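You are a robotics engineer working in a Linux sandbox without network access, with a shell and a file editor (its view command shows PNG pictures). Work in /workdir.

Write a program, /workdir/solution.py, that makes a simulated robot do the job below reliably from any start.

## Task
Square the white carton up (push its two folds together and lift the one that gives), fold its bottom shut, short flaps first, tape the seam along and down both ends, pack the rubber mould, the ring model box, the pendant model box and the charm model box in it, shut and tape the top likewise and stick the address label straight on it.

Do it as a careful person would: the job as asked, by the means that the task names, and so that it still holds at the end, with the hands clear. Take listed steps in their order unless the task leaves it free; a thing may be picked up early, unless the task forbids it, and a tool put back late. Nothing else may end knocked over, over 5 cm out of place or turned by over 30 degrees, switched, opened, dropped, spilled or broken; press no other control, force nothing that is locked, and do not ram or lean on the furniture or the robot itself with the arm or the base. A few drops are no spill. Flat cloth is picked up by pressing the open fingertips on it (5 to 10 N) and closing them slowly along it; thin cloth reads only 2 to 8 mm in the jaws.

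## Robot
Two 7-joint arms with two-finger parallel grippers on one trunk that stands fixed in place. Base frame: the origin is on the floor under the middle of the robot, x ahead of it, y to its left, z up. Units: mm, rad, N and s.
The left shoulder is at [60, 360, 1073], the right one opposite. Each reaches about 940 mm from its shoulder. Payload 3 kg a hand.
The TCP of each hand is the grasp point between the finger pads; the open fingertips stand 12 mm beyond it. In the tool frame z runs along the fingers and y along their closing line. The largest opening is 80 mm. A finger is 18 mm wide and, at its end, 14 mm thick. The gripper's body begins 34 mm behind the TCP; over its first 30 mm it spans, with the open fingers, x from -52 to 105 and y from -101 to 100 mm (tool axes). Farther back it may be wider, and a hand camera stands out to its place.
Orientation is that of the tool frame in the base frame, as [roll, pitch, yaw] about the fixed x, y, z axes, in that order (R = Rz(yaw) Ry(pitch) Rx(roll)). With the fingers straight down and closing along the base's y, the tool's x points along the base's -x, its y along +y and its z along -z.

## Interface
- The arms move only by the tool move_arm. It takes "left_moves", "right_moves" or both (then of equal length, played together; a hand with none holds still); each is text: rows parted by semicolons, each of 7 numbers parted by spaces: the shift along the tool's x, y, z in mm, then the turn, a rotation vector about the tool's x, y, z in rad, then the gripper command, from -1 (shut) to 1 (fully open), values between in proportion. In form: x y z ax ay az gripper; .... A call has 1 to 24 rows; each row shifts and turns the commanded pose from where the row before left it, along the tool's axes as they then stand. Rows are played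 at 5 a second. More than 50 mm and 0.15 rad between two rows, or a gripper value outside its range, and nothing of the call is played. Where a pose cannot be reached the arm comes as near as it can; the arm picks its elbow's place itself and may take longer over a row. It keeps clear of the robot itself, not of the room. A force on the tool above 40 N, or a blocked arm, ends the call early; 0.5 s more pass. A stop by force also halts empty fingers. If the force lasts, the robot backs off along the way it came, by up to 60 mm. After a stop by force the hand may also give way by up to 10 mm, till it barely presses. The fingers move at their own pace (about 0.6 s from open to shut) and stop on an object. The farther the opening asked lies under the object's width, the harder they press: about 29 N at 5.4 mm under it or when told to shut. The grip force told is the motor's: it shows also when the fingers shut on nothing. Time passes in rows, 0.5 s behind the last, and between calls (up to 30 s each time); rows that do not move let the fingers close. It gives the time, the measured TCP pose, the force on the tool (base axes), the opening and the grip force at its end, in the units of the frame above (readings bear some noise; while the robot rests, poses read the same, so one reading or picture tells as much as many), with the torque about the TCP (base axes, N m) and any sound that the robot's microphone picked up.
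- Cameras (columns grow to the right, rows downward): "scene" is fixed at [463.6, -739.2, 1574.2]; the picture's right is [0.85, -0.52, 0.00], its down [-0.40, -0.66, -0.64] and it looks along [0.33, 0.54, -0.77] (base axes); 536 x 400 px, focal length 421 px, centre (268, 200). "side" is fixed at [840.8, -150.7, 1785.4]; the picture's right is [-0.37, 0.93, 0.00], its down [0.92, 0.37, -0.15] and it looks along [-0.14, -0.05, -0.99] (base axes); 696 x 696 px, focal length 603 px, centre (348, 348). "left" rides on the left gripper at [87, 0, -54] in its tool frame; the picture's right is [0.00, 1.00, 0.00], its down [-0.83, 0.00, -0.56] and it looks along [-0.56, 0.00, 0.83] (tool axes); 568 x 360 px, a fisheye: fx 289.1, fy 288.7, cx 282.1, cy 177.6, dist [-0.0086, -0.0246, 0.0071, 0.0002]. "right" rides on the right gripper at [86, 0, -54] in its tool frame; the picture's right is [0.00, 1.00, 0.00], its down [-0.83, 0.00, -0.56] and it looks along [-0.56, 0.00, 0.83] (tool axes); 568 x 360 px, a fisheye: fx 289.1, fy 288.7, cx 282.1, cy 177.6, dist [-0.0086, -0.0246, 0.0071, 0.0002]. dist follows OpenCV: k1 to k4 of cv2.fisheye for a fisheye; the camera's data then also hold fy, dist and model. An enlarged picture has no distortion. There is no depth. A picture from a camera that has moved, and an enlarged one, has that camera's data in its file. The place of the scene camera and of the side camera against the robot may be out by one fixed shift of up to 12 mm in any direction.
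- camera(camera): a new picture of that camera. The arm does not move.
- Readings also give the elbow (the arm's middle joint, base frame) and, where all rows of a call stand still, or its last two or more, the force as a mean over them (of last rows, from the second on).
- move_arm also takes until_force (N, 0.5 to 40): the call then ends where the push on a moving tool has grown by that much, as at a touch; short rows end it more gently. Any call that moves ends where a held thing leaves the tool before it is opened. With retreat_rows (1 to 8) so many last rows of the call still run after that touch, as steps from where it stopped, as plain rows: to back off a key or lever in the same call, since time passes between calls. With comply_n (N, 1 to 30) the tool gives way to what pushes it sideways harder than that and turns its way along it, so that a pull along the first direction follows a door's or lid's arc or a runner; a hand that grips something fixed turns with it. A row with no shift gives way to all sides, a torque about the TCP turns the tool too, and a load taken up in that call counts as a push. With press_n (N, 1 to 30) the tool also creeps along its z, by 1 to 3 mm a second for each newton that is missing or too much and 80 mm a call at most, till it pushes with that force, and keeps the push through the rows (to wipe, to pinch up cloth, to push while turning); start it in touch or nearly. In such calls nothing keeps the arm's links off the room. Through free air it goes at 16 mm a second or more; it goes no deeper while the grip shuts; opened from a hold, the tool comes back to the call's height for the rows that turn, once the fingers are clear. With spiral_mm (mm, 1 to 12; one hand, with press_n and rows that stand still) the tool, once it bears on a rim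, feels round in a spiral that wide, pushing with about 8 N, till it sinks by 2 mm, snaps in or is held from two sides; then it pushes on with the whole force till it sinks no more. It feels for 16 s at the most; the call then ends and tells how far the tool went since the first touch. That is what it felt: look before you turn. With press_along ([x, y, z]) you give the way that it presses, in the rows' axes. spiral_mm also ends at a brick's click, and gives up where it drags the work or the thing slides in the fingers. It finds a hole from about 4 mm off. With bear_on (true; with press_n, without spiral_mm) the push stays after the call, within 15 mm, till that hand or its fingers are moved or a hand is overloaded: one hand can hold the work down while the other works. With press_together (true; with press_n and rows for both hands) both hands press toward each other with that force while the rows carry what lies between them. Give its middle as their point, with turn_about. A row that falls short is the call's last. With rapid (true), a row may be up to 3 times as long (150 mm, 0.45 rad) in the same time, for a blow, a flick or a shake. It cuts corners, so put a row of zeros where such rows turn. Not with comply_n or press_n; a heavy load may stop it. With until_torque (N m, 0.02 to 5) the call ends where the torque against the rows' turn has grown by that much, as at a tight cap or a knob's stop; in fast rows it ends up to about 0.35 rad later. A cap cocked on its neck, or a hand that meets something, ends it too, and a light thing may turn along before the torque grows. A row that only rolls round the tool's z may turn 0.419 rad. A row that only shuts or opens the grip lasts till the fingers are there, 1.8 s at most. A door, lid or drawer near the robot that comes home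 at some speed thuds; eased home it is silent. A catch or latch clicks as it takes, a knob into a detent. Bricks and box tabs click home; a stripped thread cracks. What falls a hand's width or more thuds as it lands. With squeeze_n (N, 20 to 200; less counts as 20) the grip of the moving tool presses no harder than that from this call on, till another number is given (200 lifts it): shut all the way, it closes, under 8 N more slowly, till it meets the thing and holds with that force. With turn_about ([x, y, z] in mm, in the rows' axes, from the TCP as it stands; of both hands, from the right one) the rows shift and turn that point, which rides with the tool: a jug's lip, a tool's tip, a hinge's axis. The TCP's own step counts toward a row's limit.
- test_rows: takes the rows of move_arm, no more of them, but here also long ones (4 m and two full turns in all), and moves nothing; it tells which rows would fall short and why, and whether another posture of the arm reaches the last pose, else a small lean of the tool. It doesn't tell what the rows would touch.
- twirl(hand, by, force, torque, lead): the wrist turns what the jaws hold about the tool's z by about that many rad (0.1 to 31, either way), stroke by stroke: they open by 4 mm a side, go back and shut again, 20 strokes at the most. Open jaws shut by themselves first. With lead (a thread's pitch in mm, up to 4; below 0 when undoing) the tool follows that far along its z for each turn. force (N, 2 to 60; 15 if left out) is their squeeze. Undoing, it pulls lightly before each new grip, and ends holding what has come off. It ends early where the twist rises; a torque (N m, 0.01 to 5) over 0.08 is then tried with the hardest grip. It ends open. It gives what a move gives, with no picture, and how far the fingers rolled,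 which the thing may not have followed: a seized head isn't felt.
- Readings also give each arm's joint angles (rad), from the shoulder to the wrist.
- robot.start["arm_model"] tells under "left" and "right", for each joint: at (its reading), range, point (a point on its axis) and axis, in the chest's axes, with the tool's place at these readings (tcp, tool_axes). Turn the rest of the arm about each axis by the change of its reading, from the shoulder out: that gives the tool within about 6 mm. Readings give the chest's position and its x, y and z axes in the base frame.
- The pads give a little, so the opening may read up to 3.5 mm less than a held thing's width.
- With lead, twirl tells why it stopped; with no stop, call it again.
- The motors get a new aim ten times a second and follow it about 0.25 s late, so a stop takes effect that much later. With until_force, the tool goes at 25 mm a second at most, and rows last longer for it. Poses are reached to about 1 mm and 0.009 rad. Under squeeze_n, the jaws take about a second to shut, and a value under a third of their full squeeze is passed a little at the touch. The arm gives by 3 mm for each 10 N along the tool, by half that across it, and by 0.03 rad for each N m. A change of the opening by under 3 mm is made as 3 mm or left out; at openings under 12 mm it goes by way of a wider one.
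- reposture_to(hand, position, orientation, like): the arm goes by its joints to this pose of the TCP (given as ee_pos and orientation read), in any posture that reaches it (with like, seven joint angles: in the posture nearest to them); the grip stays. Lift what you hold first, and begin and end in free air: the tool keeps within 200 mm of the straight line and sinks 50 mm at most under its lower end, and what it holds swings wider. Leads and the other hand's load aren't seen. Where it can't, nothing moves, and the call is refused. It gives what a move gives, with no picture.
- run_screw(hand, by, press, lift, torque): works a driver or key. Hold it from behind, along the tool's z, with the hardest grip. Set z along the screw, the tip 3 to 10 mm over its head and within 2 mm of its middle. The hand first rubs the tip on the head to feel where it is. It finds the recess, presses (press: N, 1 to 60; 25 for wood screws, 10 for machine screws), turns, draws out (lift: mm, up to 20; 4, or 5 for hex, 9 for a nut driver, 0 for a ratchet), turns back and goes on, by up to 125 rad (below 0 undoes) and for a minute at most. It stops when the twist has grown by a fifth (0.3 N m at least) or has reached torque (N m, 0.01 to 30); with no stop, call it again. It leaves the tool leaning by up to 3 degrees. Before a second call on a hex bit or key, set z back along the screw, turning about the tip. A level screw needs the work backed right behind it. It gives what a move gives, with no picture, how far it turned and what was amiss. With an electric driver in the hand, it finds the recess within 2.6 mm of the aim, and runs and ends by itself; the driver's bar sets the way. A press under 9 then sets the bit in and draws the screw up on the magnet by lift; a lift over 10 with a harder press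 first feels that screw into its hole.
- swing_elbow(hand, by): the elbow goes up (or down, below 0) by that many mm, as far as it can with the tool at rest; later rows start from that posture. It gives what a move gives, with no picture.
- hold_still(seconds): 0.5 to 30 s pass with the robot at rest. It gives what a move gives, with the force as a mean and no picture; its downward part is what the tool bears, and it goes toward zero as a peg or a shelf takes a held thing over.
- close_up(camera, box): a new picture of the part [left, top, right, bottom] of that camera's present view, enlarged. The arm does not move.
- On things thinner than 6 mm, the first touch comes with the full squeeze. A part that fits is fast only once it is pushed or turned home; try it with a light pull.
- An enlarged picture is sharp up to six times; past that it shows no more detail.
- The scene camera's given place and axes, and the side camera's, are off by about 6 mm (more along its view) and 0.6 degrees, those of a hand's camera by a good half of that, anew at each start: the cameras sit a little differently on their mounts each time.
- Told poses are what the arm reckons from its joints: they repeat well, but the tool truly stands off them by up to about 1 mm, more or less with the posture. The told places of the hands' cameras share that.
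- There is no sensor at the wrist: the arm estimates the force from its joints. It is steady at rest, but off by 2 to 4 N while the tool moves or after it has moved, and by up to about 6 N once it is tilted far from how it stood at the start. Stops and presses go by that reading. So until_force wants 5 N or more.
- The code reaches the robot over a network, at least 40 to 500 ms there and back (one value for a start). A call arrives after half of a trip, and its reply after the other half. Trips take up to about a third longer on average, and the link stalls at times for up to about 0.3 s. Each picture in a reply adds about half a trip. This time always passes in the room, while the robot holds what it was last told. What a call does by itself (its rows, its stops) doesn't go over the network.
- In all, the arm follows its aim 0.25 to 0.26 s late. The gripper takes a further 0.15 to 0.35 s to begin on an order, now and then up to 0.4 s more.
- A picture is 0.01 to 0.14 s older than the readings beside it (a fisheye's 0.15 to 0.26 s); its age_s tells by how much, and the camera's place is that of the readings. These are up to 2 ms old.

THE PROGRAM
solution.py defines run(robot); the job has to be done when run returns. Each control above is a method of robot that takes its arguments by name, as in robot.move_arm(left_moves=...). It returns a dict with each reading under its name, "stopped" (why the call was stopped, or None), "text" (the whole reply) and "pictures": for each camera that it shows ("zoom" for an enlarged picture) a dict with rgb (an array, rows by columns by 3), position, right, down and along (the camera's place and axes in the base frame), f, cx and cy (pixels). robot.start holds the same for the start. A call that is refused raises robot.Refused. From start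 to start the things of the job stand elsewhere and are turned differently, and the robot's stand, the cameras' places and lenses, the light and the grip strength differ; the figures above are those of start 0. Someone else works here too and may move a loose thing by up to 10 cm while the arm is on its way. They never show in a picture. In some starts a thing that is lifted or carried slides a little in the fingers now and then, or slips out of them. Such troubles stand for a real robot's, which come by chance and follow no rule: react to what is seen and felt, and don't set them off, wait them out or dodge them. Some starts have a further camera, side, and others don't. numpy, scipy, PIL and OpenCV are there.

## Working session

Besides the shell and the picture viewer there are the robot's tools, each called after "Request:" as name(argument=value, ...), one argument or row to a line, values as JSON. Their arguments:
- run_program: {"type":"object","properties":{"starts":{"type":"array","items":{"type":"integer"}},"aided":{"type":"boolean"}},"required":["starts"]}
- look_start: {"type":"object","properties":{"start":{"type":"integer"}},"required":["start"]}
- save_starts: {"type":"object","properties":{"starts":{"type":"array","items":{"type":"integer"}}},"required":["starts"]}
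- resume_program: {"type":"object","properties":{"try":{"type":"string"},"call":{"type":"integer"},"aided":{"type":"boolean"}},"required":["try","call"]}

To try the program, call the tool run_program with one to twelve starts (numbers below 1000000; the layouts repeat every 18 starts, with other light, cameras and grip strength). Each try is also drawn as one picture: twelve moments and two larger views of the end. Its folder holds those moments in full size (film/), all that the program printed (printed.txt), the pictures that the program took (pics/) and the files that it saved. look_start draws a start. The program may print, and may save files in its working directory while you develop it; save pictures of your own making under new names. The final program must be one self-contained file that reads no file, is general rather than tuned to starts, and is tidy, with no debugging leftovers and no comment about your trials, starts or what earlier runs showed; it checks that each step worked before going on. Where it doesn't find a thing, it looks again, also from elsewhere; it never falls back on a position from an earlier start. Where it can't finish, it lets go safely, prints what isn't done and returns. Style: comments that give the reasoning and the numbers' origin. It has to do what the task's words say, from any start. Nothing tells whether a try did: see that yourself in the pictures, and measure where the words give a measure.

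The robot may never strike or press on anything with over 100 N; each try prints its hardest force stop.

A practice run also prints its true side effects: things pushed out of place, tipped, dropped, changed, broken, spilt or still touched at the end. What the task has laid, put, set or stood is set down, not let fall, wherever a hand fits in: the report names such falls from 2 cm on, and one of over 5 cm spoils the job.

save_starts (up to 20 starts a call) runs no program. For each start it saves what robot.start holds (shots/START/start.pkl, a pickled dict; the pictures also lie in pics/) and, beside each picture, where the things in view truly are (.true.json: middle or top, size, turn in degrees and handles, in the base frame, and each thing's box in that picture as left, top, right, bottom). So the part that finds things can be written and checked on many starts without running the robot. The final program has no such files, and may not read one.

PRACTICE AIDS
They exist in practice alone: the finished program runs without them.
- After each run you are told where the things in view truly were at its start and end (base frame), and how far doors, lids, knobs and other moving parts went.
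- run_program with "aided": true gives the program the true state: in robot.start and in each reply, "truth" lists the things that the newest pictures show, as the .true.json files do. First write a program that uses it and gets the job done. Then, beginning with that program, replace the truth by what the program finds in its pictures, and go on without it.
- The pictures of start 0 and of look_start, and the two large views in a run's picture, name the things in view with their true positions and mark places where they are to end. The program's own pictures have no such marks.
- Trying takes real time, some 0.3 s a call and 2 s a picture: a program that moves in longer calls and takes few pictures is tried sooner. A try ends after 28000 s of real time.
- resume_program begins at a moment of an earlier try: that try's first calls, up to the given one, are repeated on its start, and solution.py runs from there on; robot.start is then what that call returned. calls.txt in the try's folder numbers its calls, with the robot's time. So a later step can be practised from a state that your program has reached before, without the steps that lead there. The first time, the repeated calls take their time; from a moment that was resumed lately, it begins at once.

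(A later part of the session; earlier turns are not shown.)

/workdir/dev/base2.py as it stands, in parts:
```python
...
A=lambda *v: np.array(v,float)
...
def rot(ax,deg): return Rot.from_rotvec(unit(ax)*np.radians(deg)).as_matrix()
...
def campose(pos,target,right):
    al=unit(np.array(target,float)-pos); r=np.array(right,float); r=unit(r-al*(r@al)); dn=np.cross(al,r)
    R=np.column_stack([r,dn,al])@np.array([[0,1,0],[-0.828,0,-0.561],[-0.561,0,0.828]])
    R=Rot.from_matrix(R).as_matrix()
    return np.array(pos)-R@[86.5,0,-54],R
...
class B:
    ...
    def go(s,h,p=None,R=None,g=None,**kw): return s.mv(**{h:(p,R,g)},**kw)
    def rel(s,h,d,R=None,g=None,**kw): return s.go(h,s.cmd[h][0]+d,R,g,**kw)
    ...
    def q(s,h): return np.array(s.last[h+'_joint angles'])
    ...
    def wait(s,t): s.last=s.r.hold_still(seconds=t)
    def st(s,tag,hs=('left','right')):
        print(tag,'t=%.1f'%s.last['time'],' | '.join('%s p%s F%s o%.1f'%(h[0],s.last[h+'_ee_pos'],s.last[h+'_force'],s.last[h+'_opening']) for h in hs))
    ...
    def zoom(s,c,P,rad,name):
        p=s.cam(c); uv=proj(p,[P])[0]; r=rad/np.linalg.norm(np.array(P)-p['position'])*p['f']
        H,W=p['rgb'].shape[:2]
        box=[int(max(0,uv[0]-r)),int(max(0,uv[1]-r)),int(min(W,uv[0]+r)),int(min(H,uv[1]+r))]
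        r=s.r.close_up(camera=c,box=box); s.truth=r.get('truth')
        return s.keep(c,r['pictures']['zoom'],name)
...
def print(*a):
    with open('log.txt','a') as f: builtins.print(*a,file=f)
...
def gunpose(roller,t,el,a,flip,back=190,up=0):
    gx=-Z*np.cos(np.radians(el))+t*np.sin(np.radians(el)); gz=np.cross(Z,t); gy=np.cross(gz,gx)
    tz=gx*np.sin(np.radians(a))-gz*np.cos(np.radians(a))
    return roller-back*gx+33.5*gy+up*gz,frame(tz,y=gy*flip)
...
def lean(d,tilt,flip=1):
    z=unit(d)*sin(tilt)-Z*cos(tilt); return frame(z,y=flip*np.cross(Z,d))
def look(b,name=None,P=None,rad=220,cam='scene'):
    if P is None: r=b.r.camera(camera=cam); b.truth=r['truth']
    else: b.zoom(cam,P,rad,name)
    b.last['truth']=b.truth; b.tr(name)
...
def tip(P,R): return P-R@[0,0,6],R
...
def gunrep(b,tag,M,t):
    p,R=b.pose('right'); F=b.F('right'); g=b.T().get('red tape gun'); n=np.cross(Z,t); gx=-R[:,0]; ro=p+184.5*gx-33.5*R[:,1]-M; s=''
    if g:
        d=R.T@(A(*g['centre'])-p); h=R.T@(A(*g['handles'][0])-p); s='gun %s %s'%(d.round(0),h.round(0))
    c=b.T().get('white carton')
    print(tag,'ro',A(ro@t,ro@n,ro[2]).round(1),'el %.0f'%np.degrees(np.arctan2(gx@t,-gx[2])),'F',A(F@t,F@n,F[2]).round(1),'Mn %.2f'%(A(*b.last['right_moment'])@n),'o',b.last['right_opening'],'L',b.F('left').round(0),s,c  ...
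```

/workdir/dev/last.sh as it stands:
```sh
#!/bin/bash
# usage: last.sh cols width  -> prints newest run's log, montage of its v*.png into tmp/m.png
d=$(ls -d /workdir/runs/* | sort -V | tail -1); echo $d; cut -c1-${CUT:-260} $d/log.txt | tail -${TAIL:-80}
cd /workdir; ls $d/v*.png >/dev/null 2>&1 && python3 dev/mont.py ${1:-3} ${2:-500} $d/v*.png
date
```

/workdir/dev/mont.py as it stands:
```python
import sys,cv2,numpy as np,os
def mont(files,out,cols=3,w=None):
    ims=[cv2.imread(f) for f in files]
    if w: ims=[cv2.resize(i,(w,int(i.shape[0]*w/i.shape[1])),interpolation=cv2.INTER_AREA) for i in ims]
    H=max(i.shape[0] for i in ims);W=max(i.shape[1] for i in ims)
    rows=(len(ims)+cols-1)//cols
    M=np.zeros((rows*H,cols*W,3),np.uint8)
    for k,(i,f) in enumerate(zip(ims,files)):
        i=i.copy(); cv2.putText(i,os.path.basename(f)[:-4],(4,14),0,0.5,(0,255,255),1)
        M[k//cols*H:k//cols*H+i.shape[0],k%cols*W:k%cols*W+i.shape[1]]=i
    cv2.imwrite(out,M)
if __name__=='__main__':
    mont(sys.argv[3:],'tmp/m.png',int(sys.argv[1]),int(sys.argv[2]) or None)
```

```bash
cd /workdir; CUT=150 dev/last.sh 4 500
```

```text
/workdir/runs/039_start13
  T None white carton [512.0, -210.0, 864.0] y-20.0 t90 Kbf=90 Kw=91.2 fbf=90 ftf=1 lbf=90 ltf=-1 lw=88.8 rbf=90
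[-0.284  0.44   0.279  1.567  1.607  1.236  1.637] [264.2, -396.0, 1325.1]
-30 [-0.792  0.634  0.997  1.576  1.26   0.96   1.684] [265.9, -471.0, 1300.9] 273.2 [ 0.4 -0.5  0.5]
-30 [-0.93   0.815  1.264  1.599  1.018  0.803  1.756] [270.8, -510.9, 1272.2] 274.4 [-0.1 -0.8  0.3]
20 [-0.867  0.71   1.129  1.585  1.155  0.89   1.71 ] [267.1, -488.8, 1289.9] 275.6 [-0.4 -0.5  1. ]
[-0.735  1.04   0.937  1.567  1.136  0.89   1.55 ]
0 ro [-137.9    0.1  -54.1] el 40 F [ 0.3  1.4 -5.2] Mn -0.01 o 22.0 L [ 1.  0. 11.] gun [-43.  17.  -1.] [51.  0. -0.] ([512.0, -210.0, 864.0], -20.0
-128 ro [-128.4    0.4  -54.1] el 40 F [ 0.4  0.9 -5.5] Mn -0.16 o 22.0 L [ 2. -0. 10.] gun [-43.  17.  -1.] [51. -1. -1.] ([512.0, -210.0, 864.0], -2
-125 ro [-125.7    0.1  -53.9] el 40 F [ 0.5  0.8 -5.4] Mn -0.18 o 22.0 L [ 2. -0. 10.] gun [-43.  17.  -1.] [51.  0. -1.] ([512.0, -210.0, 864.0], -2
-123 ro [-123.3    0.   -54.5] el 40 F [ 0.3  0.9 -5.8] Mn -0.09 o 22.0 L [ 2.  0. 10.] gun [-43.  18.  -1.] [51.  0. -1.] ([512.0, -210.0, 864.0], -2
-121 ro [-122.6    0.4  -54.7] el 40 F [-0.6  1.1 -5. ] Mn 0.17 o 22.0 L [ 2. -0. 10.] gun [-43.  17.  -1.] [51. -0. -1.] ([512.0, -210.0, 864.0], -20
-119 ro [-122.5    0.3  -56. ] el 39 F [-3.1  1.3 -4.9] Mn 0.34 o 22.0 L [ 2.  0. 10.] gun [-42.  17.  -1.] [51.  0. -0.] ([512.0, -210.0, 864.0], -20
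   ! heard : rip
-30 ro [-122.1    0.9  -31.9] el 39 F [-3.2  1.3 -7.2] Mn 0.37 o 22.0 L [ 2. -0. 10.] gun [-43.  17.  -1.] [50.  0. -0.] ([512.0, -210.0, 864.0], -20.
-5 ro [-121.9    1.6   -6.5] el 39 F [-1.   1.2 -6.1] Mn 0.19 o 22.0 L [ 1.  0. 10.] gun [-43.  18.  -1.] [50.  0. -1.] ([512.0, -210.0, 864.0], -20.0
   ! heard : rip, rip
   ! heard : rip
-119 ro [-47.5  -0.9  11.3] el 21 F [-0.5  2.  -0.9] Mn -0.74 o 22.0 L [ 2.  1. 10.] gun [-43.  17.  -1.] [51.  0. -1.] ([512.0, -210.0, 864.0], -20.0
   OFF left [ 0.   0.9 -3.3] 0.005
   ! heard : rip, rip, rip
   ! heard : rip, rip
-119 ro [93.7 -0.5 10.5] el -25 F [0.5 2.1 3.5] Mn 0.00 o 22.0 L [2. 1. 5.] gun [-42.  18.  -1.] [51.  0. -0.] ([513.0, -209.0, 864.0], -20.0, 90) 
hold t=317.6 l p[598.4, -95.7, 928.5] F[1.3, 1.3, 12.1] o70.0 | r p[405.1, -88.5, 1105.6] F[-1.0, -1.4, 2.1] o22.0
  T None white carton [513.0, -209.0, 864.0] y-20.0 t90 Kbf=90 Kw=91.3 fbf=90 lbf=90 lw=88.7 rbf=90 rtf=0 rw=88.7
108 ro [108.6   0.2  13.8] el -35 F [ 0.3  0.7 -5.9] Mn -0.43 o 22.0 L [ 2.  3. 11.] gun [-42.  18.  -1.] [52.  1. -1.] ([513.0, -209.0, 864.0], -20.0
117 ro [116.9  -0.1   8.5] el -42 F [-1.9  0.4 -4.5] Mn -0.46 o 22.0 L [ 2.  2. 13.] gun [-42.  18.  -1.] [51.  1. -1.] ([513.0, -209.0, 864.0], -20.0
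121 ro [121.   -0.1  -0.1] el -50 F [-0.5  0.2 -5.2] Mn -0.46 o 22.0 L [ 2.  3. 13.] gun [-42.  18.  -0.] [51.  0.  0.] ([513.0, -209.0, 864.0], -20.0
119 ro [119.6  -0.7 -11.5] el -52 F [-0.6  0.1 -5.6] Mn -0.53 o 22.0 L [ 1.  2. 12.] gun [-43.  18.  -1.] [51.  1.  0.] ([513.0, -209.0, 864.0], -20.0
116 ro [118.5  -0.1 -14.2] el -51 F [ 2.3  1.  -5.4] Mn -0.88 o 22.0 L [ 1.  2. 12.] gun [-43.  18.  -1.] [51.  1. -1.] ([513.0, -210.0, 864.0], -20.0
114 ro [116.9  -0.6 -27.7] el -51 F [ 3.9  1.2 -4.6] Mn -0.96 o 22.0 L [ 1.  2. 12.] gun [-42.  19.  -0.] [51.  1. -0.] ([516.0, -213.0, 864.0], -19.0
114 ro [115.1  -0.4 -46. ] el -52 F [ 4.3  1.8 -4.4] Mn -0.74 o 22.0 L [ 2.  2. 12.] gun [-42.  18.  -1.] [51.  0. -1.] ([518.0, -215.0, 864.0], -18.0
114 ro [115.6  -0.2 -66.2] el -51 F [ 3.8  2.2 -3.7] Mn -0.93 o 22.0 L [ 2.  3. 12.] gun [-42.  18.  -1.] [51.  2. -0.] ([518.0, -215.0, 864.0], -18.0
114 ro [115.1  -1.  -80.8] el -52 F [ 3.8  2.2 -3.7] Mn -0.79 o 22.0 L [ 2.  2. 12.] gun [-42.  18.  -1.] [52.  1. -0.] ([518.0, -215.0, 864.0], -18.0
[-1.641  0.38   2.121  3.026  2.384  1.122 -0.923]
-45 ro [116.6  -0.2 -79.9] el -45 F [ 1.2  1.  -5.4] Mn -0.43 o 22.0 L [ 1.  3. 12.] gun [-42.  18.  -0.] [51.  1. -1.] ([518.0, -215.0, 864.0], -18.0
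-40 ro [117.8  -1.  -79.8] el -40 F [ 2.3  0.9 -4.4] Mn -0.57 o 22.0 L [ 2.  4. 11.] gun [-43.  18.  -1.] [51.  1. -1.] ([524.0, -218.0, 864.0], -17.0
-35 ro [120.5  -1.6 -78.5] el -35 F [ 5.5  0.8 -3.1] Mn -0.65 o 22.0 L [ 3.  4. 12.] gun [-42.  18.  -1.] [51.  2.  0.] ([529.0, -221.0, 864.0], -16.0
-30 ro [122.4  -1.6 -76.7] el -30 F [ 4.8  1.4 -1.6] Mn -0.62 o 22.0 L [ 2.  3. 12.] gun [-43.  18.  -1.] [51.  1. -0.] ([535.0, -225.0, 864.0], -15.0
-25 ro [123.2  -1.5 -74.7] el -25 F [6. 1. 0.] Mn -0.57 o 22.0 L [ 2.  2. 12.] gun [-42.  17.  -1.] [52.  1. -0.] ([542.0, -228.0, 864.0], -14.0, 90) 
-20 ro [124.5  -0.8 -73.4] el -20 F [ 5.2  1.9 -2.6] Mn -0.53 o 22.0 L [ 2.  4. 12.] gun [-42.  18.  -1.] [51.  1. -1.] ([549.0, -230.0, 864.0], -13.0
   ! heard : snap
-15 ro [126.5  -1.9 -70.8] el -15 F [ 5.1  0.  -0.9] Mn -0.66 o 22.0 L [ 2.  4. 14.] gun [-42.  18.  -0.] [52.  1. -1.] ([555.0, -233.0, 864.0], -13.0
-10 ro [128.4  -2.6 -67.7] el -10 F [8.1 1.  2.6] Mn -0.53 o 22.0 L [ 2.  3. 14.] gun [-42.  17.  -1.] [51.  1. -1.] ([562.0, -235.0, 864.0], -12.0, 9
5 ro [128.3  -1.9 -73.1] el -10 F [5.6 0.8 1.3] Mn -0.35 o 22.0 L [ 1.  2. 12.] gun [-42.  18.  -1.] [51.  1. -1.] ([569.0, -237.0, 864.0], -12.0, 90)
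10 ro [131.1  -3.3 -75.8] el -10 F [9.8 1.7 8.5] Mn -0.36 o 22.0 L [ 2.  2. 13.] gun [-42.  17.  -1.] [51.  0. -1.] ([569.0, -237.0, 864.0], -12.0, 90
20 ro [132.8  -1.3 -88. ] el -10 F [5.5 2.  3.2] Mn -0.22 o 22.0 L [ 2.  2. 13.] gun [-42.  17.  -1.] [51.  0. -1.] ([577.0, -240.0, 864.0], -12.0, 90
30 ro [136.    0.4 -99.9] el -10 F [ 0.9  2.  -3.3] Mn -0.33 o 22.0 L [ 2.  2. 14.] gun [-42.  18.  -0.] [51.  0. -1.] ([583.0, -242.0, 864.0], -11.0,
30 ro [ 165.4    0.3 -100.3] el -10 F [ 0.4  2.5 -5.1] Mn -0.38 o 22.0 L [ 2.  2. 14.] gun [-42.  18.  -0.] [51.  1. -1.] ([583.0, -242.0, 864.0], -11
  T end white carton [583.0, -242.0, 864.0] y-11.0 t90 Kbf=90 Kw=91.3 fbf=90 lbf=90 ltf=-1 lw=88.7 rbf=90 rw=88.7
  T end white carton [583.0, -242.0, 864.0] y-11.0 t90 Kbf=90 Kw=91.3 fbf=90 lbf=90 ltf=-1 lw=88.7 rbf=90 rw=88.7
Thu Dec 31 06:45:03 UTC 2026
```

```bash
cd /workdir; sed -n '158,$p' runs/039*/calls.txt | tr '\n' ';' | sed 's/ s move_arm//g'; python3 dev/mont.py 3 520 runs/039*/v*.png $(ls runs/039*/film/*.png | tail -3 | head -1)
```

```text
158 266.7 s hold_still;159 266.9 s camera;160 271.4;161 273.2 s swing_elbow;162 274.4 s swing_elbow;163 275.6 s swing_elbow;164 278.8;165 280.4;166 281.7;167 283.1;168 284.3;169 285.6;170 287.2;171 288.9;172 294.3;173 296.6;174 298.5;175 299.6;176 301.7;177 307.1;178 310.9;179 314.5;180 316.2;181 317.6;182 317.8 s camera;183 320.6;184 322.6;185 324.9;186 326.1;187 327.0;188 328.2;189 329.7;190 331.1;191 332.4;192 334.0;193 335.6;194 337.0;195 338.5;196 339.9;197 341.4;198 342.8;199 344.3;200 345.3;201 346.3;202 347.6;203 348.8;204 350.1;205 350.2 s camera;206 350.5 s close_up;207 350.7 s camera;208 350.9 s close_up;
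```

View /workdir/tmp/m.png

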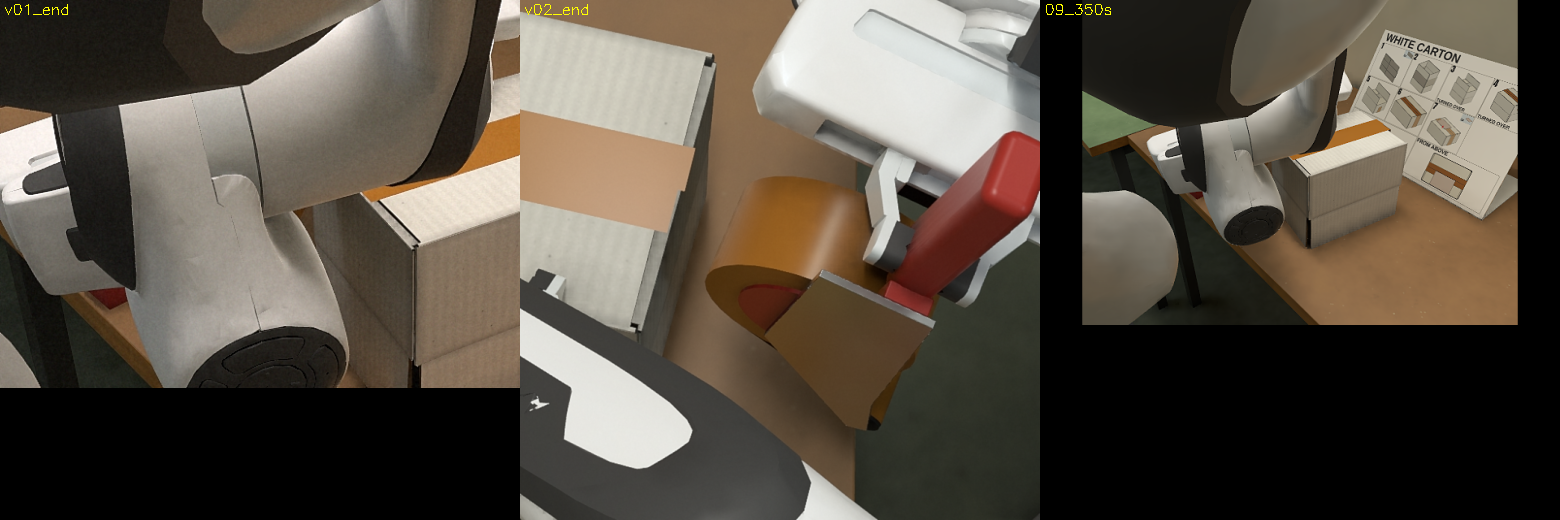

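```bash
cd /workdir; cat > dev/e1.py <<'E'
def run(robot):
    b=B(robot); t=rot(Z,169)@X; M=A(600,-166,914); n=np.cross(Z,t)
    b.rel('right',200*Z+100*X); b.rel('right',-250*Y+100*X+50*Z); b.rel('left',80*Z); b.rel('left',150*Y)
    b.go('left',*campose(M+230*t-200*n+120*Z,M+105*t-40*Z,np.cross(-125*t+200*n,Z)*-1)); b.zoom('left',M+105*t-40*Z,100,'near')
    b.go('left',*campose(M-200*t-200*n+170*Z,M-105*t-40*Z,np.cross(95*t+200*n,Z)*-1)); b.zoom('left',M-105*t-40*Z,100,'far')
E
cat dev/base2.py dev/e1.py > solution.py
```

```text
(no output)
```

Request:
resume_program(
  try="039_start13",
  call=208,
  aided=true,
)

```text
start 13: the program ran to its end; ended at 366 s after 10 calls; force stops 0; side effects: pc gun is still touched; picture: runs/040_start13/film.png
truly, at the start (base frame, mm): white carton middle [541.0, -111.0, 742.0], turned -96.0 degrees; rubber mould middle [510.0, 80.0, 750.0], turned 19.0 degrees; white carton inside top [500.0, -107.0, 818.0], turned -96.0 degrees; ring model box middle [417.0, 76.0, 758.0], turned 2.0 degrees; pendant model box middle [506.0, 281.0, 755.0], turned 59.0 degrees; charm model box middle [623.0, 258.0, 755.0], turned -105.0 degrees; address label middle [719.0, 113.0, 815.0], turned -61.0 degrees; white carton left wall middle [544.0, -81.0, 748.0], turned to 2.0 degrees (shut 90.0, open 0.0); white carton back wall middle [526.0, -261.0, 751.0], turned to 178.0 degrees (shut 90.0, open 0.0); white carton front top flap middle [627.0, -120.0, 742.0], turned to 0.0 degrees (shut 90.0, open 0.0); white carton left top flap middle [626.0, -90.0, 748.0], turned to 0.0 degrees (shut 90.0, open 0.0); white carton back top flap middle [612.0, -269.0, 751.0], turned to 0.0 degrees (shut 90.0,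 open 0.0); white carton front bottom flap middle [456.0, -103.0, 742.0], turned to 0.0 degrees (shut 90.0, open 0.0); white carton left bottom flap middle [462.0, -73.0, 748.0], turned to 0.0 degrees (shut 90.0, open 0.0); white carton back bottom flap middle [440.0, -252.0, 751.0], turned to 0.0 degrees (shut 90.0, open 0.0); white carton right wall middle [523.0, -291.0, 744.0], turned to 2.0 degrees (shut 90.0, open 0.0)
truly, at the end (base frame, mm): white carton middle [583.0, -242.0, 864.0], turned -11.0 degrees; rubber mould middle [510.0, 80.0, 750.0], turned 19.0 degrees; white carton inside top [598.0, -166.0, 906.0], turned -11.0 degrees; ring model box middle [417.0, 76.0, 758.0], turned 2.0 degrees; pendant model box middle [506.0, 281.0, 755.0], turned 59.0 degrees; charm model box middle [623.0, 258.0, 755.0], turned -105.0 degrees; address label middle [719.0, 113.0, 815.0], turned -61.0 degrees; red tape gun middle [607.0, -341.0, 1211.0], turned -18.0 degrees; white carton right bottom flap middle [667.0, -179.0, 908.0], turned to 89.7 degrees (shut 90.0, open 0.0); white carton back bottom flap middle [609.0, -129.0, 912.0], turned to 90.0 degrees (shut 90.0, open 0.0); white carton back wall middle [616.0, -92.0, 864.0], turned to 91.3 degrees (shut 90.0, open 0.0); white carton right wall middle [705.0, -187.0, 864.0], turned to 88.7 degrees (shut 90.0, open 0.0); white carton front bottom flap middle [591.0, -204.0, 912.0], turned to 90.0 degrees (shut 90.0, open 0.0); white carton left bottom flap middle [532.0, -154.0, 908.0], turned to 89.7 degrees (shut 90.0, open 0.0); white carton right top flap middle [705.0, -188.0, 782.0], turned to -0.0 degrees (shut 90.0, open 0.0); white carton back top flap middle [616.0, -91.0, 778.0], turned to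 -0.1 degrees (shut 90.0, open 0.0)
truly, parts that move: white carton left wall turns from 90 (shut) to 0 (open) degrees: 2 at the start, 2 to 88.8 on the way, 88.7 at the end; white carton back wall turns from 90 (shut) to 0 (open) degrees: 178 at the start, 91.2 to 178 on the way, 91.3 at the end; white carton front top flap turns from 90 (shut) to 0 (open) degrees: 0 at the start, 0 to 0.8 on the way, 0.8 at the end; white carton left top flap turns from 90 (shut) to 0 (open) degrees: 0 at the start, -0.9 to 0 on the way, -0.9 at the end; white carton back top flap turns from 90 (shut) to 0 (open) degrees: 0 at the start, -0.3 to 0.3 on the way, -0.1 at the end; white carton front bottom flap turns from 90 (shut) to 0 (open) degrees: 0 at the start, 0 to 90 on the way, 90 at the end; white carton left bottom flap turns from 90 (shut) to 0 (open) degrees: 0 at the start, 0 to 89.7 on the way, 89.7 at the end; white carton back bottom flap turns from 90 (shut) to 0 (open) degrees: 0 at the start, 0 to 90 on the way, 90 at the end
```

```bash
cd /workdir; CUT=150 dev/last.sh 2 500
```

```text
/workdir/runs/040_start13
   OFF left [-1.6  0.3 -4.9] 0.002
   ! left hand out of reach, approached as far as the arm can : row 8 (row 8: the arm is stretched; short by 18.0 mm and 0.052 rad)
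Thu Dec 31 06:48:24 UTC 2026
```

View /workdir/tmp/m.png

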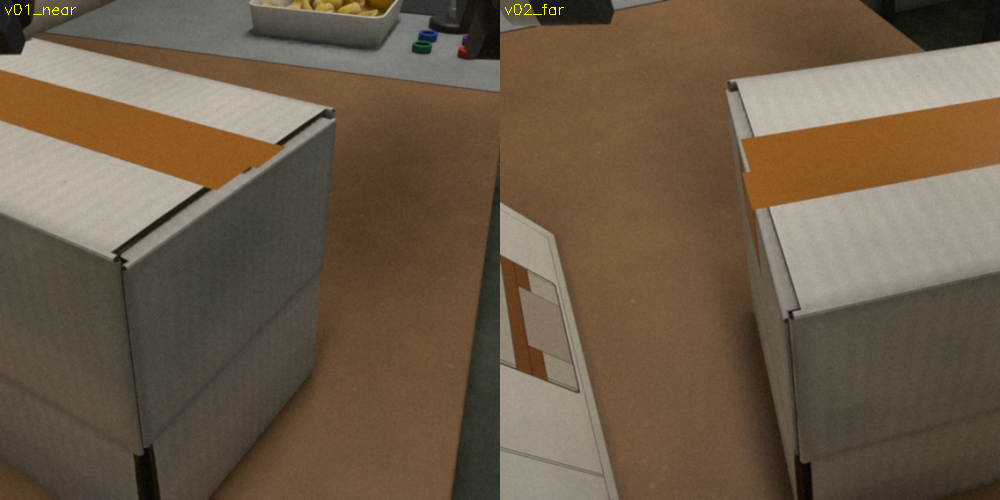

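```bash
cd /workdir; cat > dev/e1.py <<'E'
def run(robot):
    b=B(robot); look(b,cam='side')
    t=rot(Z,160)@X; M=A(539,-137.5,914); gp=lambda s,z,el: gunpose(M+t*s+Z*z,t,el,0,1,184.5); n=np.cross(Z,t)
    b.cmd['right']=gp(-50,9,20)
    for s,z,el in ((-50,8,38),(-10,8,38),(-10,8,32),(30,8,32),(30,8,26),(65,8,26),(65,9,0),(95,9,0)):
        b.go('right',*gp(s,z,el),step=5); gunrep(b,s,M,t)
    b.go('right',*gp(s,9,-30),step=8); look(b,'top',M,130,'side')
    for z in(20,40,60,80,100,120,150,200):
        b.go('right',*gp(s,z,-30),step=8); gunrep(b,z,M,t)
        if z in(60,200): look(b,'top',M+50*t,130,'side')
E
cat dev/base2.py dev/e1.py > solution.py
```

```text
(no output)
```

Request:
resume_program(
  try="039_start13",
  call=176,
  aided=true,
)

```text
start 13: the program ran to its end; ended at 337 s after 23 calls; force stops 0; side effects: pc gun is still touched; picture: runs/041_start13/film.png
truly, at the start (base frame, mm): white carton middle [541.0, -111.0, 742.0], turned -96.0 degrees; rubber mould middle [510.0, 80.0, 750.0], turned 19.0 degrees; white carton inside top [500.0, -107.0, 818.0], turned -96.0 degrees; ring model box middle [417.0, 76.0, 758.0], turned 2.0 degrees; pendant model box middle [506.0, 281.0, 755.0], turned 59.0 degrees; charm model box middle [623.0, 258.0, 755.0], turned -105.0 degrees; address label middle [719.0, 113.0, 815.0], turned -61.0 degrees; white carton left wall middle [544.0, -81.0, 748.0], turned to 2.0 degrees (shut 90.0, open 0.0); white carton back wall middle [526.0, -261.0, 751.0], turned to 178.0 degrees (shut 90.0, open 0.0); white carton front top flap middle [627.0, -120.0, 742.0], turned to 0.0 degrees (shut 90.0, open 0.0); white carton left top flap middle [626.0, -90.0, 748.0], turned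 to 0.0 degrees (shut 90.0, open 0.0); white carton back top flap middle [612.0, -269.0, 751.0], turned to 0.0 degrees (shut 90.0, open 0.0); white carton front bottom flap middle [456.0, -103.0, 742.0], turned to 0.0 degrees (shut 90.0, open 0.0); white carton left bottom flap middle [462.0, -73.0, 748.0], turned to 0.0 degrees (shut 90.0, open 0.0); white carton back bottom flap middle [440.0, -252.0, 751.0], turned to 0.0 degrees (shut 90.0, open 0.0); white carton right wall middle [523.0, -291.0, 744.0], turned to 2.0 degrees (shut 90.0, open 0.0)
truly, at the end (base frame, mm): white carton middle [513.0, -209.0, 864.0], turned -20.0 degrees; rubber mould middle [510.0, 80.0, 750.0], turned 19.0 degrees; white carton inside top [539.0, -137.0, 906.0], turned -20.0 degrees; ring model box middle [417.0, 76.0, 758.0], turned 2.0 degrees; pendant model box middle [506.0, 281.0, 755.0], turned 59.0 degrees; charm model box middle [623.0, 258.0, 755.0], turned -105.0 degrees; address label middle [719.0, 113.0, 815.0], turned -61.0 degrees; red tape gun middle [424.0, -97.0, 1263.0], turned -21.0 degrees; white carton back wall middle [569.0, -66.0, 864.0], turned to 91.3 degrees (shut 90.0, open 0.0); white carton back bottom flap middle [555.0, -102.0, 912.0], turned to 90.0 degrees (shut 90.0, open 0.0); white carton left bottom flap middle [476.0, -115.0, 908.0], turned to 89.7 degrees (shut 90.0, open 0.0); white carton left wall middle [440.0, -101.0, 864.0], turned to 88.7 degrees (shut 90.0, open 0.0); white carton back top flap middle [569.0, -66.0, 778.0], turned to 0.2 degrees (shut 90.0, open 0.0); label feeder middle [741.0, 125.0, 777.0], turned -61.0 degrees; white carton right bottom flap middle [605.0, -161.0, 908.0], turned to 89.7 degrees (shut 90.0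, open 0.0); white carton front bottom flap middle [526.0, -173.0, 912.0], turned to 90.0 degrees (shut 90.0, open 0.0)
truly, parts that move: white carton left wall turns from 90 (shut) to 0 (open) degrees: 2 at the start, 2 to 88.8 on the way, 88.7 at the end; white carton back wall turns from 90 (shut) to 0 (open) degrees: 178 at the start, 91.2 to 178 on the way, 91.3 at the end; white carton front top flap turns from 90 (shut) to 0 (open) degrees: 0 at the start, 0 to 0.8 on the way, 0.8 at the end; white carton left top flap turns from 90 (shut) to 0 (open) degrees: 0 at the start, -0.9 to 0 on the way, -0.9 at the end; white carton back top flap turns from 90 (shut) to 0 (open) degrees: 0 at the start, 0 to 0.2 on the way, 0.2 at the end; white carton front bottom flap turns from 90 (shut) to 0 (open) degrees: 0 at the start, 0 to 90 on the way, 90 at the end; white carton left bottom flap turns from 90 (shut) to 0 (open) degrees: 0 at the start, 0 to 89.7 on the way, 89.7 at the end; white carton back bottom flap turns from 90 (shut) to 0 (open) degrees: 0 at the start, 0 to 90 on the way, 90 at the end
```

```bash
cd /workdir; CUT=150 dev/last.sh 3 400
```

```text
/workdir/runs/041_start13
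  T None white carton [512.0, -210.0, 864.0] y-20.0 t90 Kbf=90 Kw=91.3 fbf=90 lbf=90 lw=88.7 rbf=90 rtf=0 rw=88.7
-50 ro [-48.5  -0.1  10.7] el 39 F [ 0.7 -0.2 -1.3] Mn -0.80 o 21.8 L [1. 0. 2.] gun [-42.  17.  -1.] [51.  0. -1.] ([512.0, -210.0, 864.0], -20.0, 90
   ! heard : rip
-10 ro [-7.8  0.3 11. ] el 39 F [ 0.5  0.8 -1.4] Mn -0.73 o 21.8 L [1. 0. 2.] gun [-42.  17.  -1.] [51. -0. -0.] ([512.0, -210.0, 864.0], -20.0, 90) 
-10 ro [-7.4 -0.5 10.9] el 33 F [ 0.1  0.9 -0.1] Mn -0.83 o 21.8 L [1. 1. 1.] gun [-43.  17.  -1.] [51. -0. -0.] ([512.0, -210.0, 864.0], -20.0, 90) 
   ! heard : rip
30 ro [31.2  0.4 10.8] el 33 F [-1.2  2.1 -1.8] Mn -0.63 o 21.8 L [1. 0. 1.] gun [-42.  17.  -1.] [51. -0. -1.] ([512.0, -210.0, 864.0], -20.0, 90) 
30 ro [32.  -0.6 10.7] el 27 F [0.4 1.3 0.5] Mn -0.83 o 21.8 L [1. 1. 0.] gun [-42.  18.  -1.] [51.  1. -0.] ([512.0, -210.0, 864.0], -20.0, 90) 
   ! heard : rip
65 ro [66.1 -0.4 10.4] el 27 F [-0.5  1.7  1.1] Mn -0.90 o 21.8 L [0. 1. 1.] gun [-42.  17.  -1.] [52.  0. -1.] ([512.0, -209.0, 864.0], -20.0, 90) 
   ! heard : rip, rip
65 ro [65.4 -0.2  9.8] el 0 F [ 0.6  0.9 -2.3] Mn -0.44 o 22.2 L [1. 2. 1.] gun [-42.  17.  -1.] [52.  1. -0.] ([512.0, -209.0, 864.0], -20.0, 90) 
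   ! heard : rip
95 ro [93.9 -0.3  9.7] el 0 F [-1.5  0.6 -1.3] Mn -0.40 o 22.0 L [2. 2. 2.] gun [-42.  17.  -0.] [52.  1. -1.] ([512.0, -209.0, 864.0], -20.0, 90) 
  T top white carton [513.0, -209.0, 864.0] y-20.0 t90 Kbf=90 Ktf=0 Kw=91.3 fbf=90 lbf=90 lw=88.7 rbf=90
20 ro [93.6  0.9 20.2] el -30 F [ 0.6  1.1 -5.2] Mn -0.57 o 22.0 L [2. 2. 2.] gun [-41.  18.  -1.] [52.  1.  0.] ([513.0, -209.0, 864.0], -20.0, 90) 
40 ro [93.6  0.3 40.3] el -30 F [ 0.9  0.8 -5.4] Mn -0.43 o 22.0 L [2. 2. 2.] gun [-41.  18.  -1.] [52.  1. -1.] ([513.0, -209.0, 864.0], -20.0, 90) 
60 ro [93.8  0.7 60.1] el -30 F [ 1.3  1.9 -5.8] Mn -0.41 o 22.0 L [2. 2. 2.] gun [-42.  17.  -1.] [52.  1. -0.] ([513.0, -209.0, 864.0], -20.0, 90) 
  T top white carton [513.0, -209.0, 864.0] y-20.0 t90 Kbf=90 Ktf=0 Kw=91.3 fbf=90 lbf=90 lw=88.7 rbf=90
80 ro [94.   0.1 80.5] el -30 F [ 0.4  1.8 -5.8] Mn -0.41 o 22.0 L [2. 2. 2.] gun [-41.  18.  -2.] [52.  0. -1.] ([513.0, -209.0, 864.0], -20.0, 90) 
   ! heard : snap
100 ro [ 94.5   0.8 100.7] el -30 F [ 0.9  2.1 -5.4] Mn -0.41 o 22.0 L [2. 2. 2.] gun [-42.  18.  -1.] [52.  0. -1.] ([513.0, -209.0, 864.0], -20.0, 9
120 ro [ 94.5   0.4 120.5] el -30 F [-0.1  1.8 -6.1] Mn -0.44 o 22.0 L [2. 1. 1.] gun [-41.  18.  -1.] [52.  1. -1.] ([513.0, -209.0, 864.0], -20.0, 9
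150 ro [ 95.1  -0.2 149.8] el -30 F [-0.3  0.8 -4.1] Mn -0.45 o 22.0 L [2. 1. 1.] gun [-42.  18.  -1.] [52.  1. -1.] ([513.0, -209.0, 864.0], -20.0, 9
200 ro [ 94.8  -0.6 200.6] el -30 F [-0.5  0.7 -5.2] Mn -0.46 o 22.0 L [2. 1. 0.] gun [-42.  18.  -1.] [52.  0. -0.] ([513.0, -209.0, 864.0], -20.0, 9
  T top white carton [513.0, -209.0, 864.0] y-20.0 t90 Kbf=90 Ktf=0 Kw=91.3 fbf=90 lbf=90 lw=88.7 rbf=90
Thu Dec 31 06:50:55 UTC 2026
```

View /workdir/tmp/m.png

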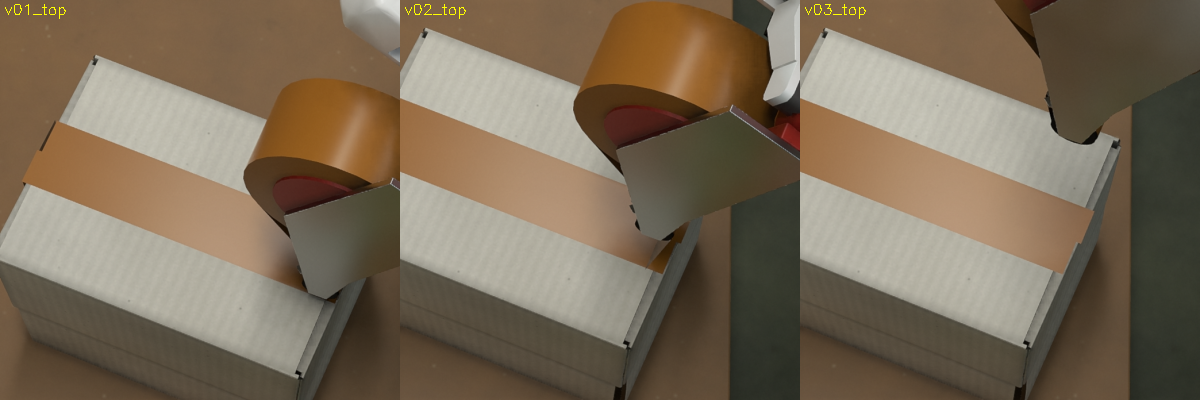

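```bash
cd /workdir; cat > dev/e1.py <<'E'
def run(robot):
    b=B(robot); t=rot(Z,169)@X; M=A(600,-166.5,914); n=np.cross(Z,t); gp=lambda s,z,el: gunpose(M+t*s+Z*z,t,el,0,1,184.5)
    b.rel('left',60*Z); R=lean(n,10,-1); P=M-45*n-45*t
    b.go('left',*tip(P+30*Z,R),70); b.go('left',*tip(P,R),until_force=6); b.rel('left',-4*Z); b.st('hold'); look(b,cam='side')
    b.go('right',*gp(140,-15,-72),step=15); print(b.q('right'))
    for s in(124,121,119,117,115,113):
        b.go('right',*gp(s,-15,-72),step=5); gunrep(b,s,M,t)
    for z in(-30,-45,-60,-75):
        b.go('right',*gp(s,z,-72),step=5); gunrep(b,z,M,t)
    b.go('right',*gp(135,z,-72),step=5); print(b.last['time'])
    for i in range(8):
        b.wait(1); print(b.last['time'],b.last.get('heard'))
    b.rel('left',60*Z); b.rel('left',150*Y)
    b.go('left',*campose(M+200*t-250*n+120*Z,M+105*t-40*Z,np.cross(-95*t+250*n,Z)*-1)); b.zoom('left',M+105*t-40*Z,100,'near')
    for k in range(5):
        b.rel('right',20*Z+5*t); print(k,b.last['time'])
    b.zoom('left',M+105*t-40*Z,100,'near')
E
cat dev/base2.py dev/e1.py > solution.py
```

```text
(no output)
```

Request:
resume_program(
  try="039_start13",
  call=208,
  aided=true,
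)

```text
start 13: the program ran to its end; ended at 398 s after 37 calls; force stops 0; side effects: pc gun is still touched; picture: runs/042_start13/film.png
truly, at the start (base frame, mm): white carton middle [541.0, -111.0, 742.0], turned -96.0 degrees; rubber mould middle [510.0, 80.0, 750.0], turned 19.0 degrees; white carton inside top [500.0, -107.0, 818.0], turned -96.0 degrees; ring model box middle [417.0, 76.0, 758.0], turned 2.0 degrees; pendant model box middle [506.0, 281.0, 755.0], turned 59.0 degrees; charm model box middle [623.0, 258.0, 755.0], turned -105.0 degrees; address label middle [719.0, 113.0, 815.0], turned -61.0 degrees; white carton left wall middle [544.0, -81.0, 748.0], turned to 2.0 degrees (shut 90.0, open 0.0); white carton back wall middle [526.0, -261.0, 751.0], turned to 178.0 degrees (shut 90.0, open 0.0); white carton front top flap middle [627.0, -120.0, 742.0], turned to 0.0 degrees (shut 90.0, open 0.0); white carton left top flap middle [626.0, -90.0, 748.0], turned to 0.0 degrees (shut 90.0, open 0.0); white carton back top flap middle [612.0, -269.0, 751.0], turned to 0.0 degrees (shut 90.0, open 0.0); white carton front bottom flap middle [456.0, -103.0, 742.0], turned to 0.0 degrees (shut 90.0, open 0.0); white carton left bottom flap middle [462.0, -73.0, 748.0], turned to 0.0 degrees (shut 90.0, open 0.0); white carton back bottom flap middle [440.0, -252.0, 751.0], turned to 0.0 degrees (shut 90.0, open 0.0); white carton right wall middle [523.0, -291.0, 744.0], turned to 2.0 degrees (shut 90.0, open 0.0)
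truly, at the end (base frame, mm): white carton middle [590.0, -243.0, 864.0], turned -9.0 degrees; rubber mould middle [510.0, 80.0, 750.0], turned 19.0 degrees; white carton inside top [602.0, -167.0, 906.0], turned -9.0 degrees; ring model box middle [417.0, 76.0, 758.0], turned 2.0 degrees; pendant model box middle [506.0, 281.0, 755.0], turned 59.0 degrees; charm model box middle [623.0, 258.0, 755.0], turned -105.0 degrees; address label middle [719.0, 113.0, 815.0], turned -61.0 degrees; red tape gun middle [329.0, -114.0, 1018.0], turned -11.0 degrees; white carton left bottom flap middle [535.0, -157.0, 908.0], turned to 89.7 degrees (shut 90.0, open 0.0); white carton back bottom flap middle [611.0, -129.0, 912.0], turned to 90.0 degrees (shut 90.0, open 0.0); white carton left wall middle [498.0, -150.0, 864.0], turned to 88.7 degrees (shut 90.0, open 0.0); white carton back wall middle [617.0, -91.0, 864.0], turned to 91.3 degrees (shut 90.0, open 0.0); white carton front bottom flap middle [596.0, -205.0, 912.0], turned to 89.9 degrees (shut 90.0, open 0.0); white carton left top flap middle [497.0, -150.0, 782.0], turned to -0.9 degrees (shut 90.0, open 0.0); white carton back top flap middle [617.0, -91.0, 778.0], turned to 0.1 degrees (shut 90.0, open 0.0); white carton front top flap middle [590.0, -242.0, 778.0], turned to 1.0 degrees (shut 90.0, open 0.0)
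truly, parts that move: white carton left wall turns from 90 (shut) to 0 (open) degrees: 2 at the start, 2 to 88.7 on the way, 88.7 at the end; white carton back wall turns from 90 (shut) to 0 (open) degrees: 178 at the start, 91.3 to 178 on the way, 91.3 at the end; white carton front top flap turns from 90 (shut) to 0 (open) degrees: 0 at the start, 0 to 1 on the way, 1 at the end; white carton left top flap turns from 90 (shut) to 0 (open) degrees: 0 at the start, -0.9 to 0 on the way, -0.9 at the end; white carton back top flap turns from 90 (shut) to 0 (open) degrees: 0 at the start, -0.4 to 0.2 on the way, 0.1 at the end; white carton front bottom flap turns from 90 (shut) to 0 (open) degrees: 0 at the start, 0 to 90 on the way, 89.9 at the end; white carton left bottom flap turns from 90 (shut) to 0 (open) degrees: 0 at the start, 0 to 89.7 on the way, 89.7 at the end; white carton back bottom flap turns from 90 (shut) to 0 (open) degrees: 0 at the start, 0 to 90 on the way, 90 at the end
```

```bash
cd /workdir; CUT=150 dev/last.sh 2 500
```

```text
/workdir/runs/042_start13
   OFF left [-0.9  0.7 -5.4] 0.006
   STOP stopped in row 1 (left hand): the force on the tool changed by as much as was asked; the c
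hold t=358.0 l p[653.3, -131.0, 927.9] F[0.5, 1.3, 7.8] o70.0 | r p[384.0, -80.8, 1001.4] F[-1.4, -2.0, -4.4] o22.0
  T None white carton [583.0, -242.0, 864.0] y-11.0 t90 Kbf=90 Ktf=0 Kw=91.3 fbf=90 lbf=90 lw=88.7 rbf=90 rw=88.7
[-1.627  1.326  1.651  3.03   1.787  0.234 -1.354]
124 ro [124.6   0.1 -16.5] el -72 F [ 1.8  0.7 -5. ] Mn -0.47 o 22.0 L [1. 3. 9.] gun [-42.  18.  -1.] [51.  1. -1.] ([583.0, -242.0, 864.0], -11.0, 9
121 ro [121.5   0.4 -16.1] el -72 F [ 1.7  0.4 -5.1] Mn -0.47 o 22.0 L [1. 4. 9.] gun [-43.  18.  -1.] [51.  1. -1.] ([583.0, -242.0, 864.0], -11.0, 9
119 ro [120.6   0.3 -16.8] el -72 F [ 4.4  1.1 -4.8] Mn -0.71 o 22.0 L [2. 2. 9.] gun [-43.  17.  -1.] [51.  1. -1.] ([584.0, -242.0, 864.0], -11.0, 9
   ! heard : rip
117 ro [119.1   0.8 -16.9] el -71 F [ 5.6  0.7 -4.7] Mn -0.83 o 22.0 L [4. 2. 9.] gun [-43.  18.  -0.] [51.  0. -1.] ([586.0, -242.0, 864.0], -10.0, 9
115 ro [117.4  -0.2 -17.3] el -71 F [ 7.   1.5 -4.8] Mn -1.02 o 22.0 L [4. 1. 8.] gun [-43.  18.  -1.] [50.  0. -1.] ([589.0, -242.0, 864.0], -9.0, 90
113 ro [116.6  -0.1 -18.1] el -71 F [ 7.9  1.5 -4.3] Mn -1.00 o 22.0 L [5. 1. 8.] gun [-43.  17.  -0.] [51.  0. -0.] ([590.0, -243.0, 864.0], -9.0, 90
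   ! heard : rip
-30 ro [116.1  -0.5 -32.4] el -71 F [ 6.1  1.9 -4.1] Mn -0.81 o 22.0 L [5. 2. 8.] gun [-43.  17.  -1.] [51.  1. -1.] ([590.0, -243.0, 864.0], -9.0, 90
   ! heard : rip
-45 ro [116.1  -0.7 -47.7] el -71 F [ 5.3  2.2 -3.2] Mn -0.82 o 22.0 L [5. 2. 8.] gun [-43.  17.  -1.] [51.  1. -0.] ([591.0, -243.0, 864.0], -9.0, 90
-60 ro [115.8  -0.3 -62.6] el -71 F [ 5.9  1.8 -3. ] Mn -0.88 o 22.0 L [4. 2. 8.] gun [-42.  18.  -0.] [51.  1. -1.] ([591.0, -243.0, 864.0], -9.0, 90
-75 ro [115.8  -0.5 -77.2] el -71 F [ 5.2  1.4 -4.5] Mn -0.93 o 22.0 L [4. 2. 8.] gun [-43.  17.  -0.] [51.  1. -1.] ([591.0, -243.0, 864.0], -9.0, 90
373.1
374.7 None
376.4 None
378.0 None
379.6 None
381.3 None
382.9 None
384.5 None
386.2 None
0 394.8
1 395.7
2 396.5
3 397.4
   ! right hand out of reach, approached as far as the arm can : row 1 (row 1: the arm would meet the robot's body; short by 13.0 mm and 0.0 rad)
4 398.2
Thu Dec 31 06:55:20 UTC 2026
```

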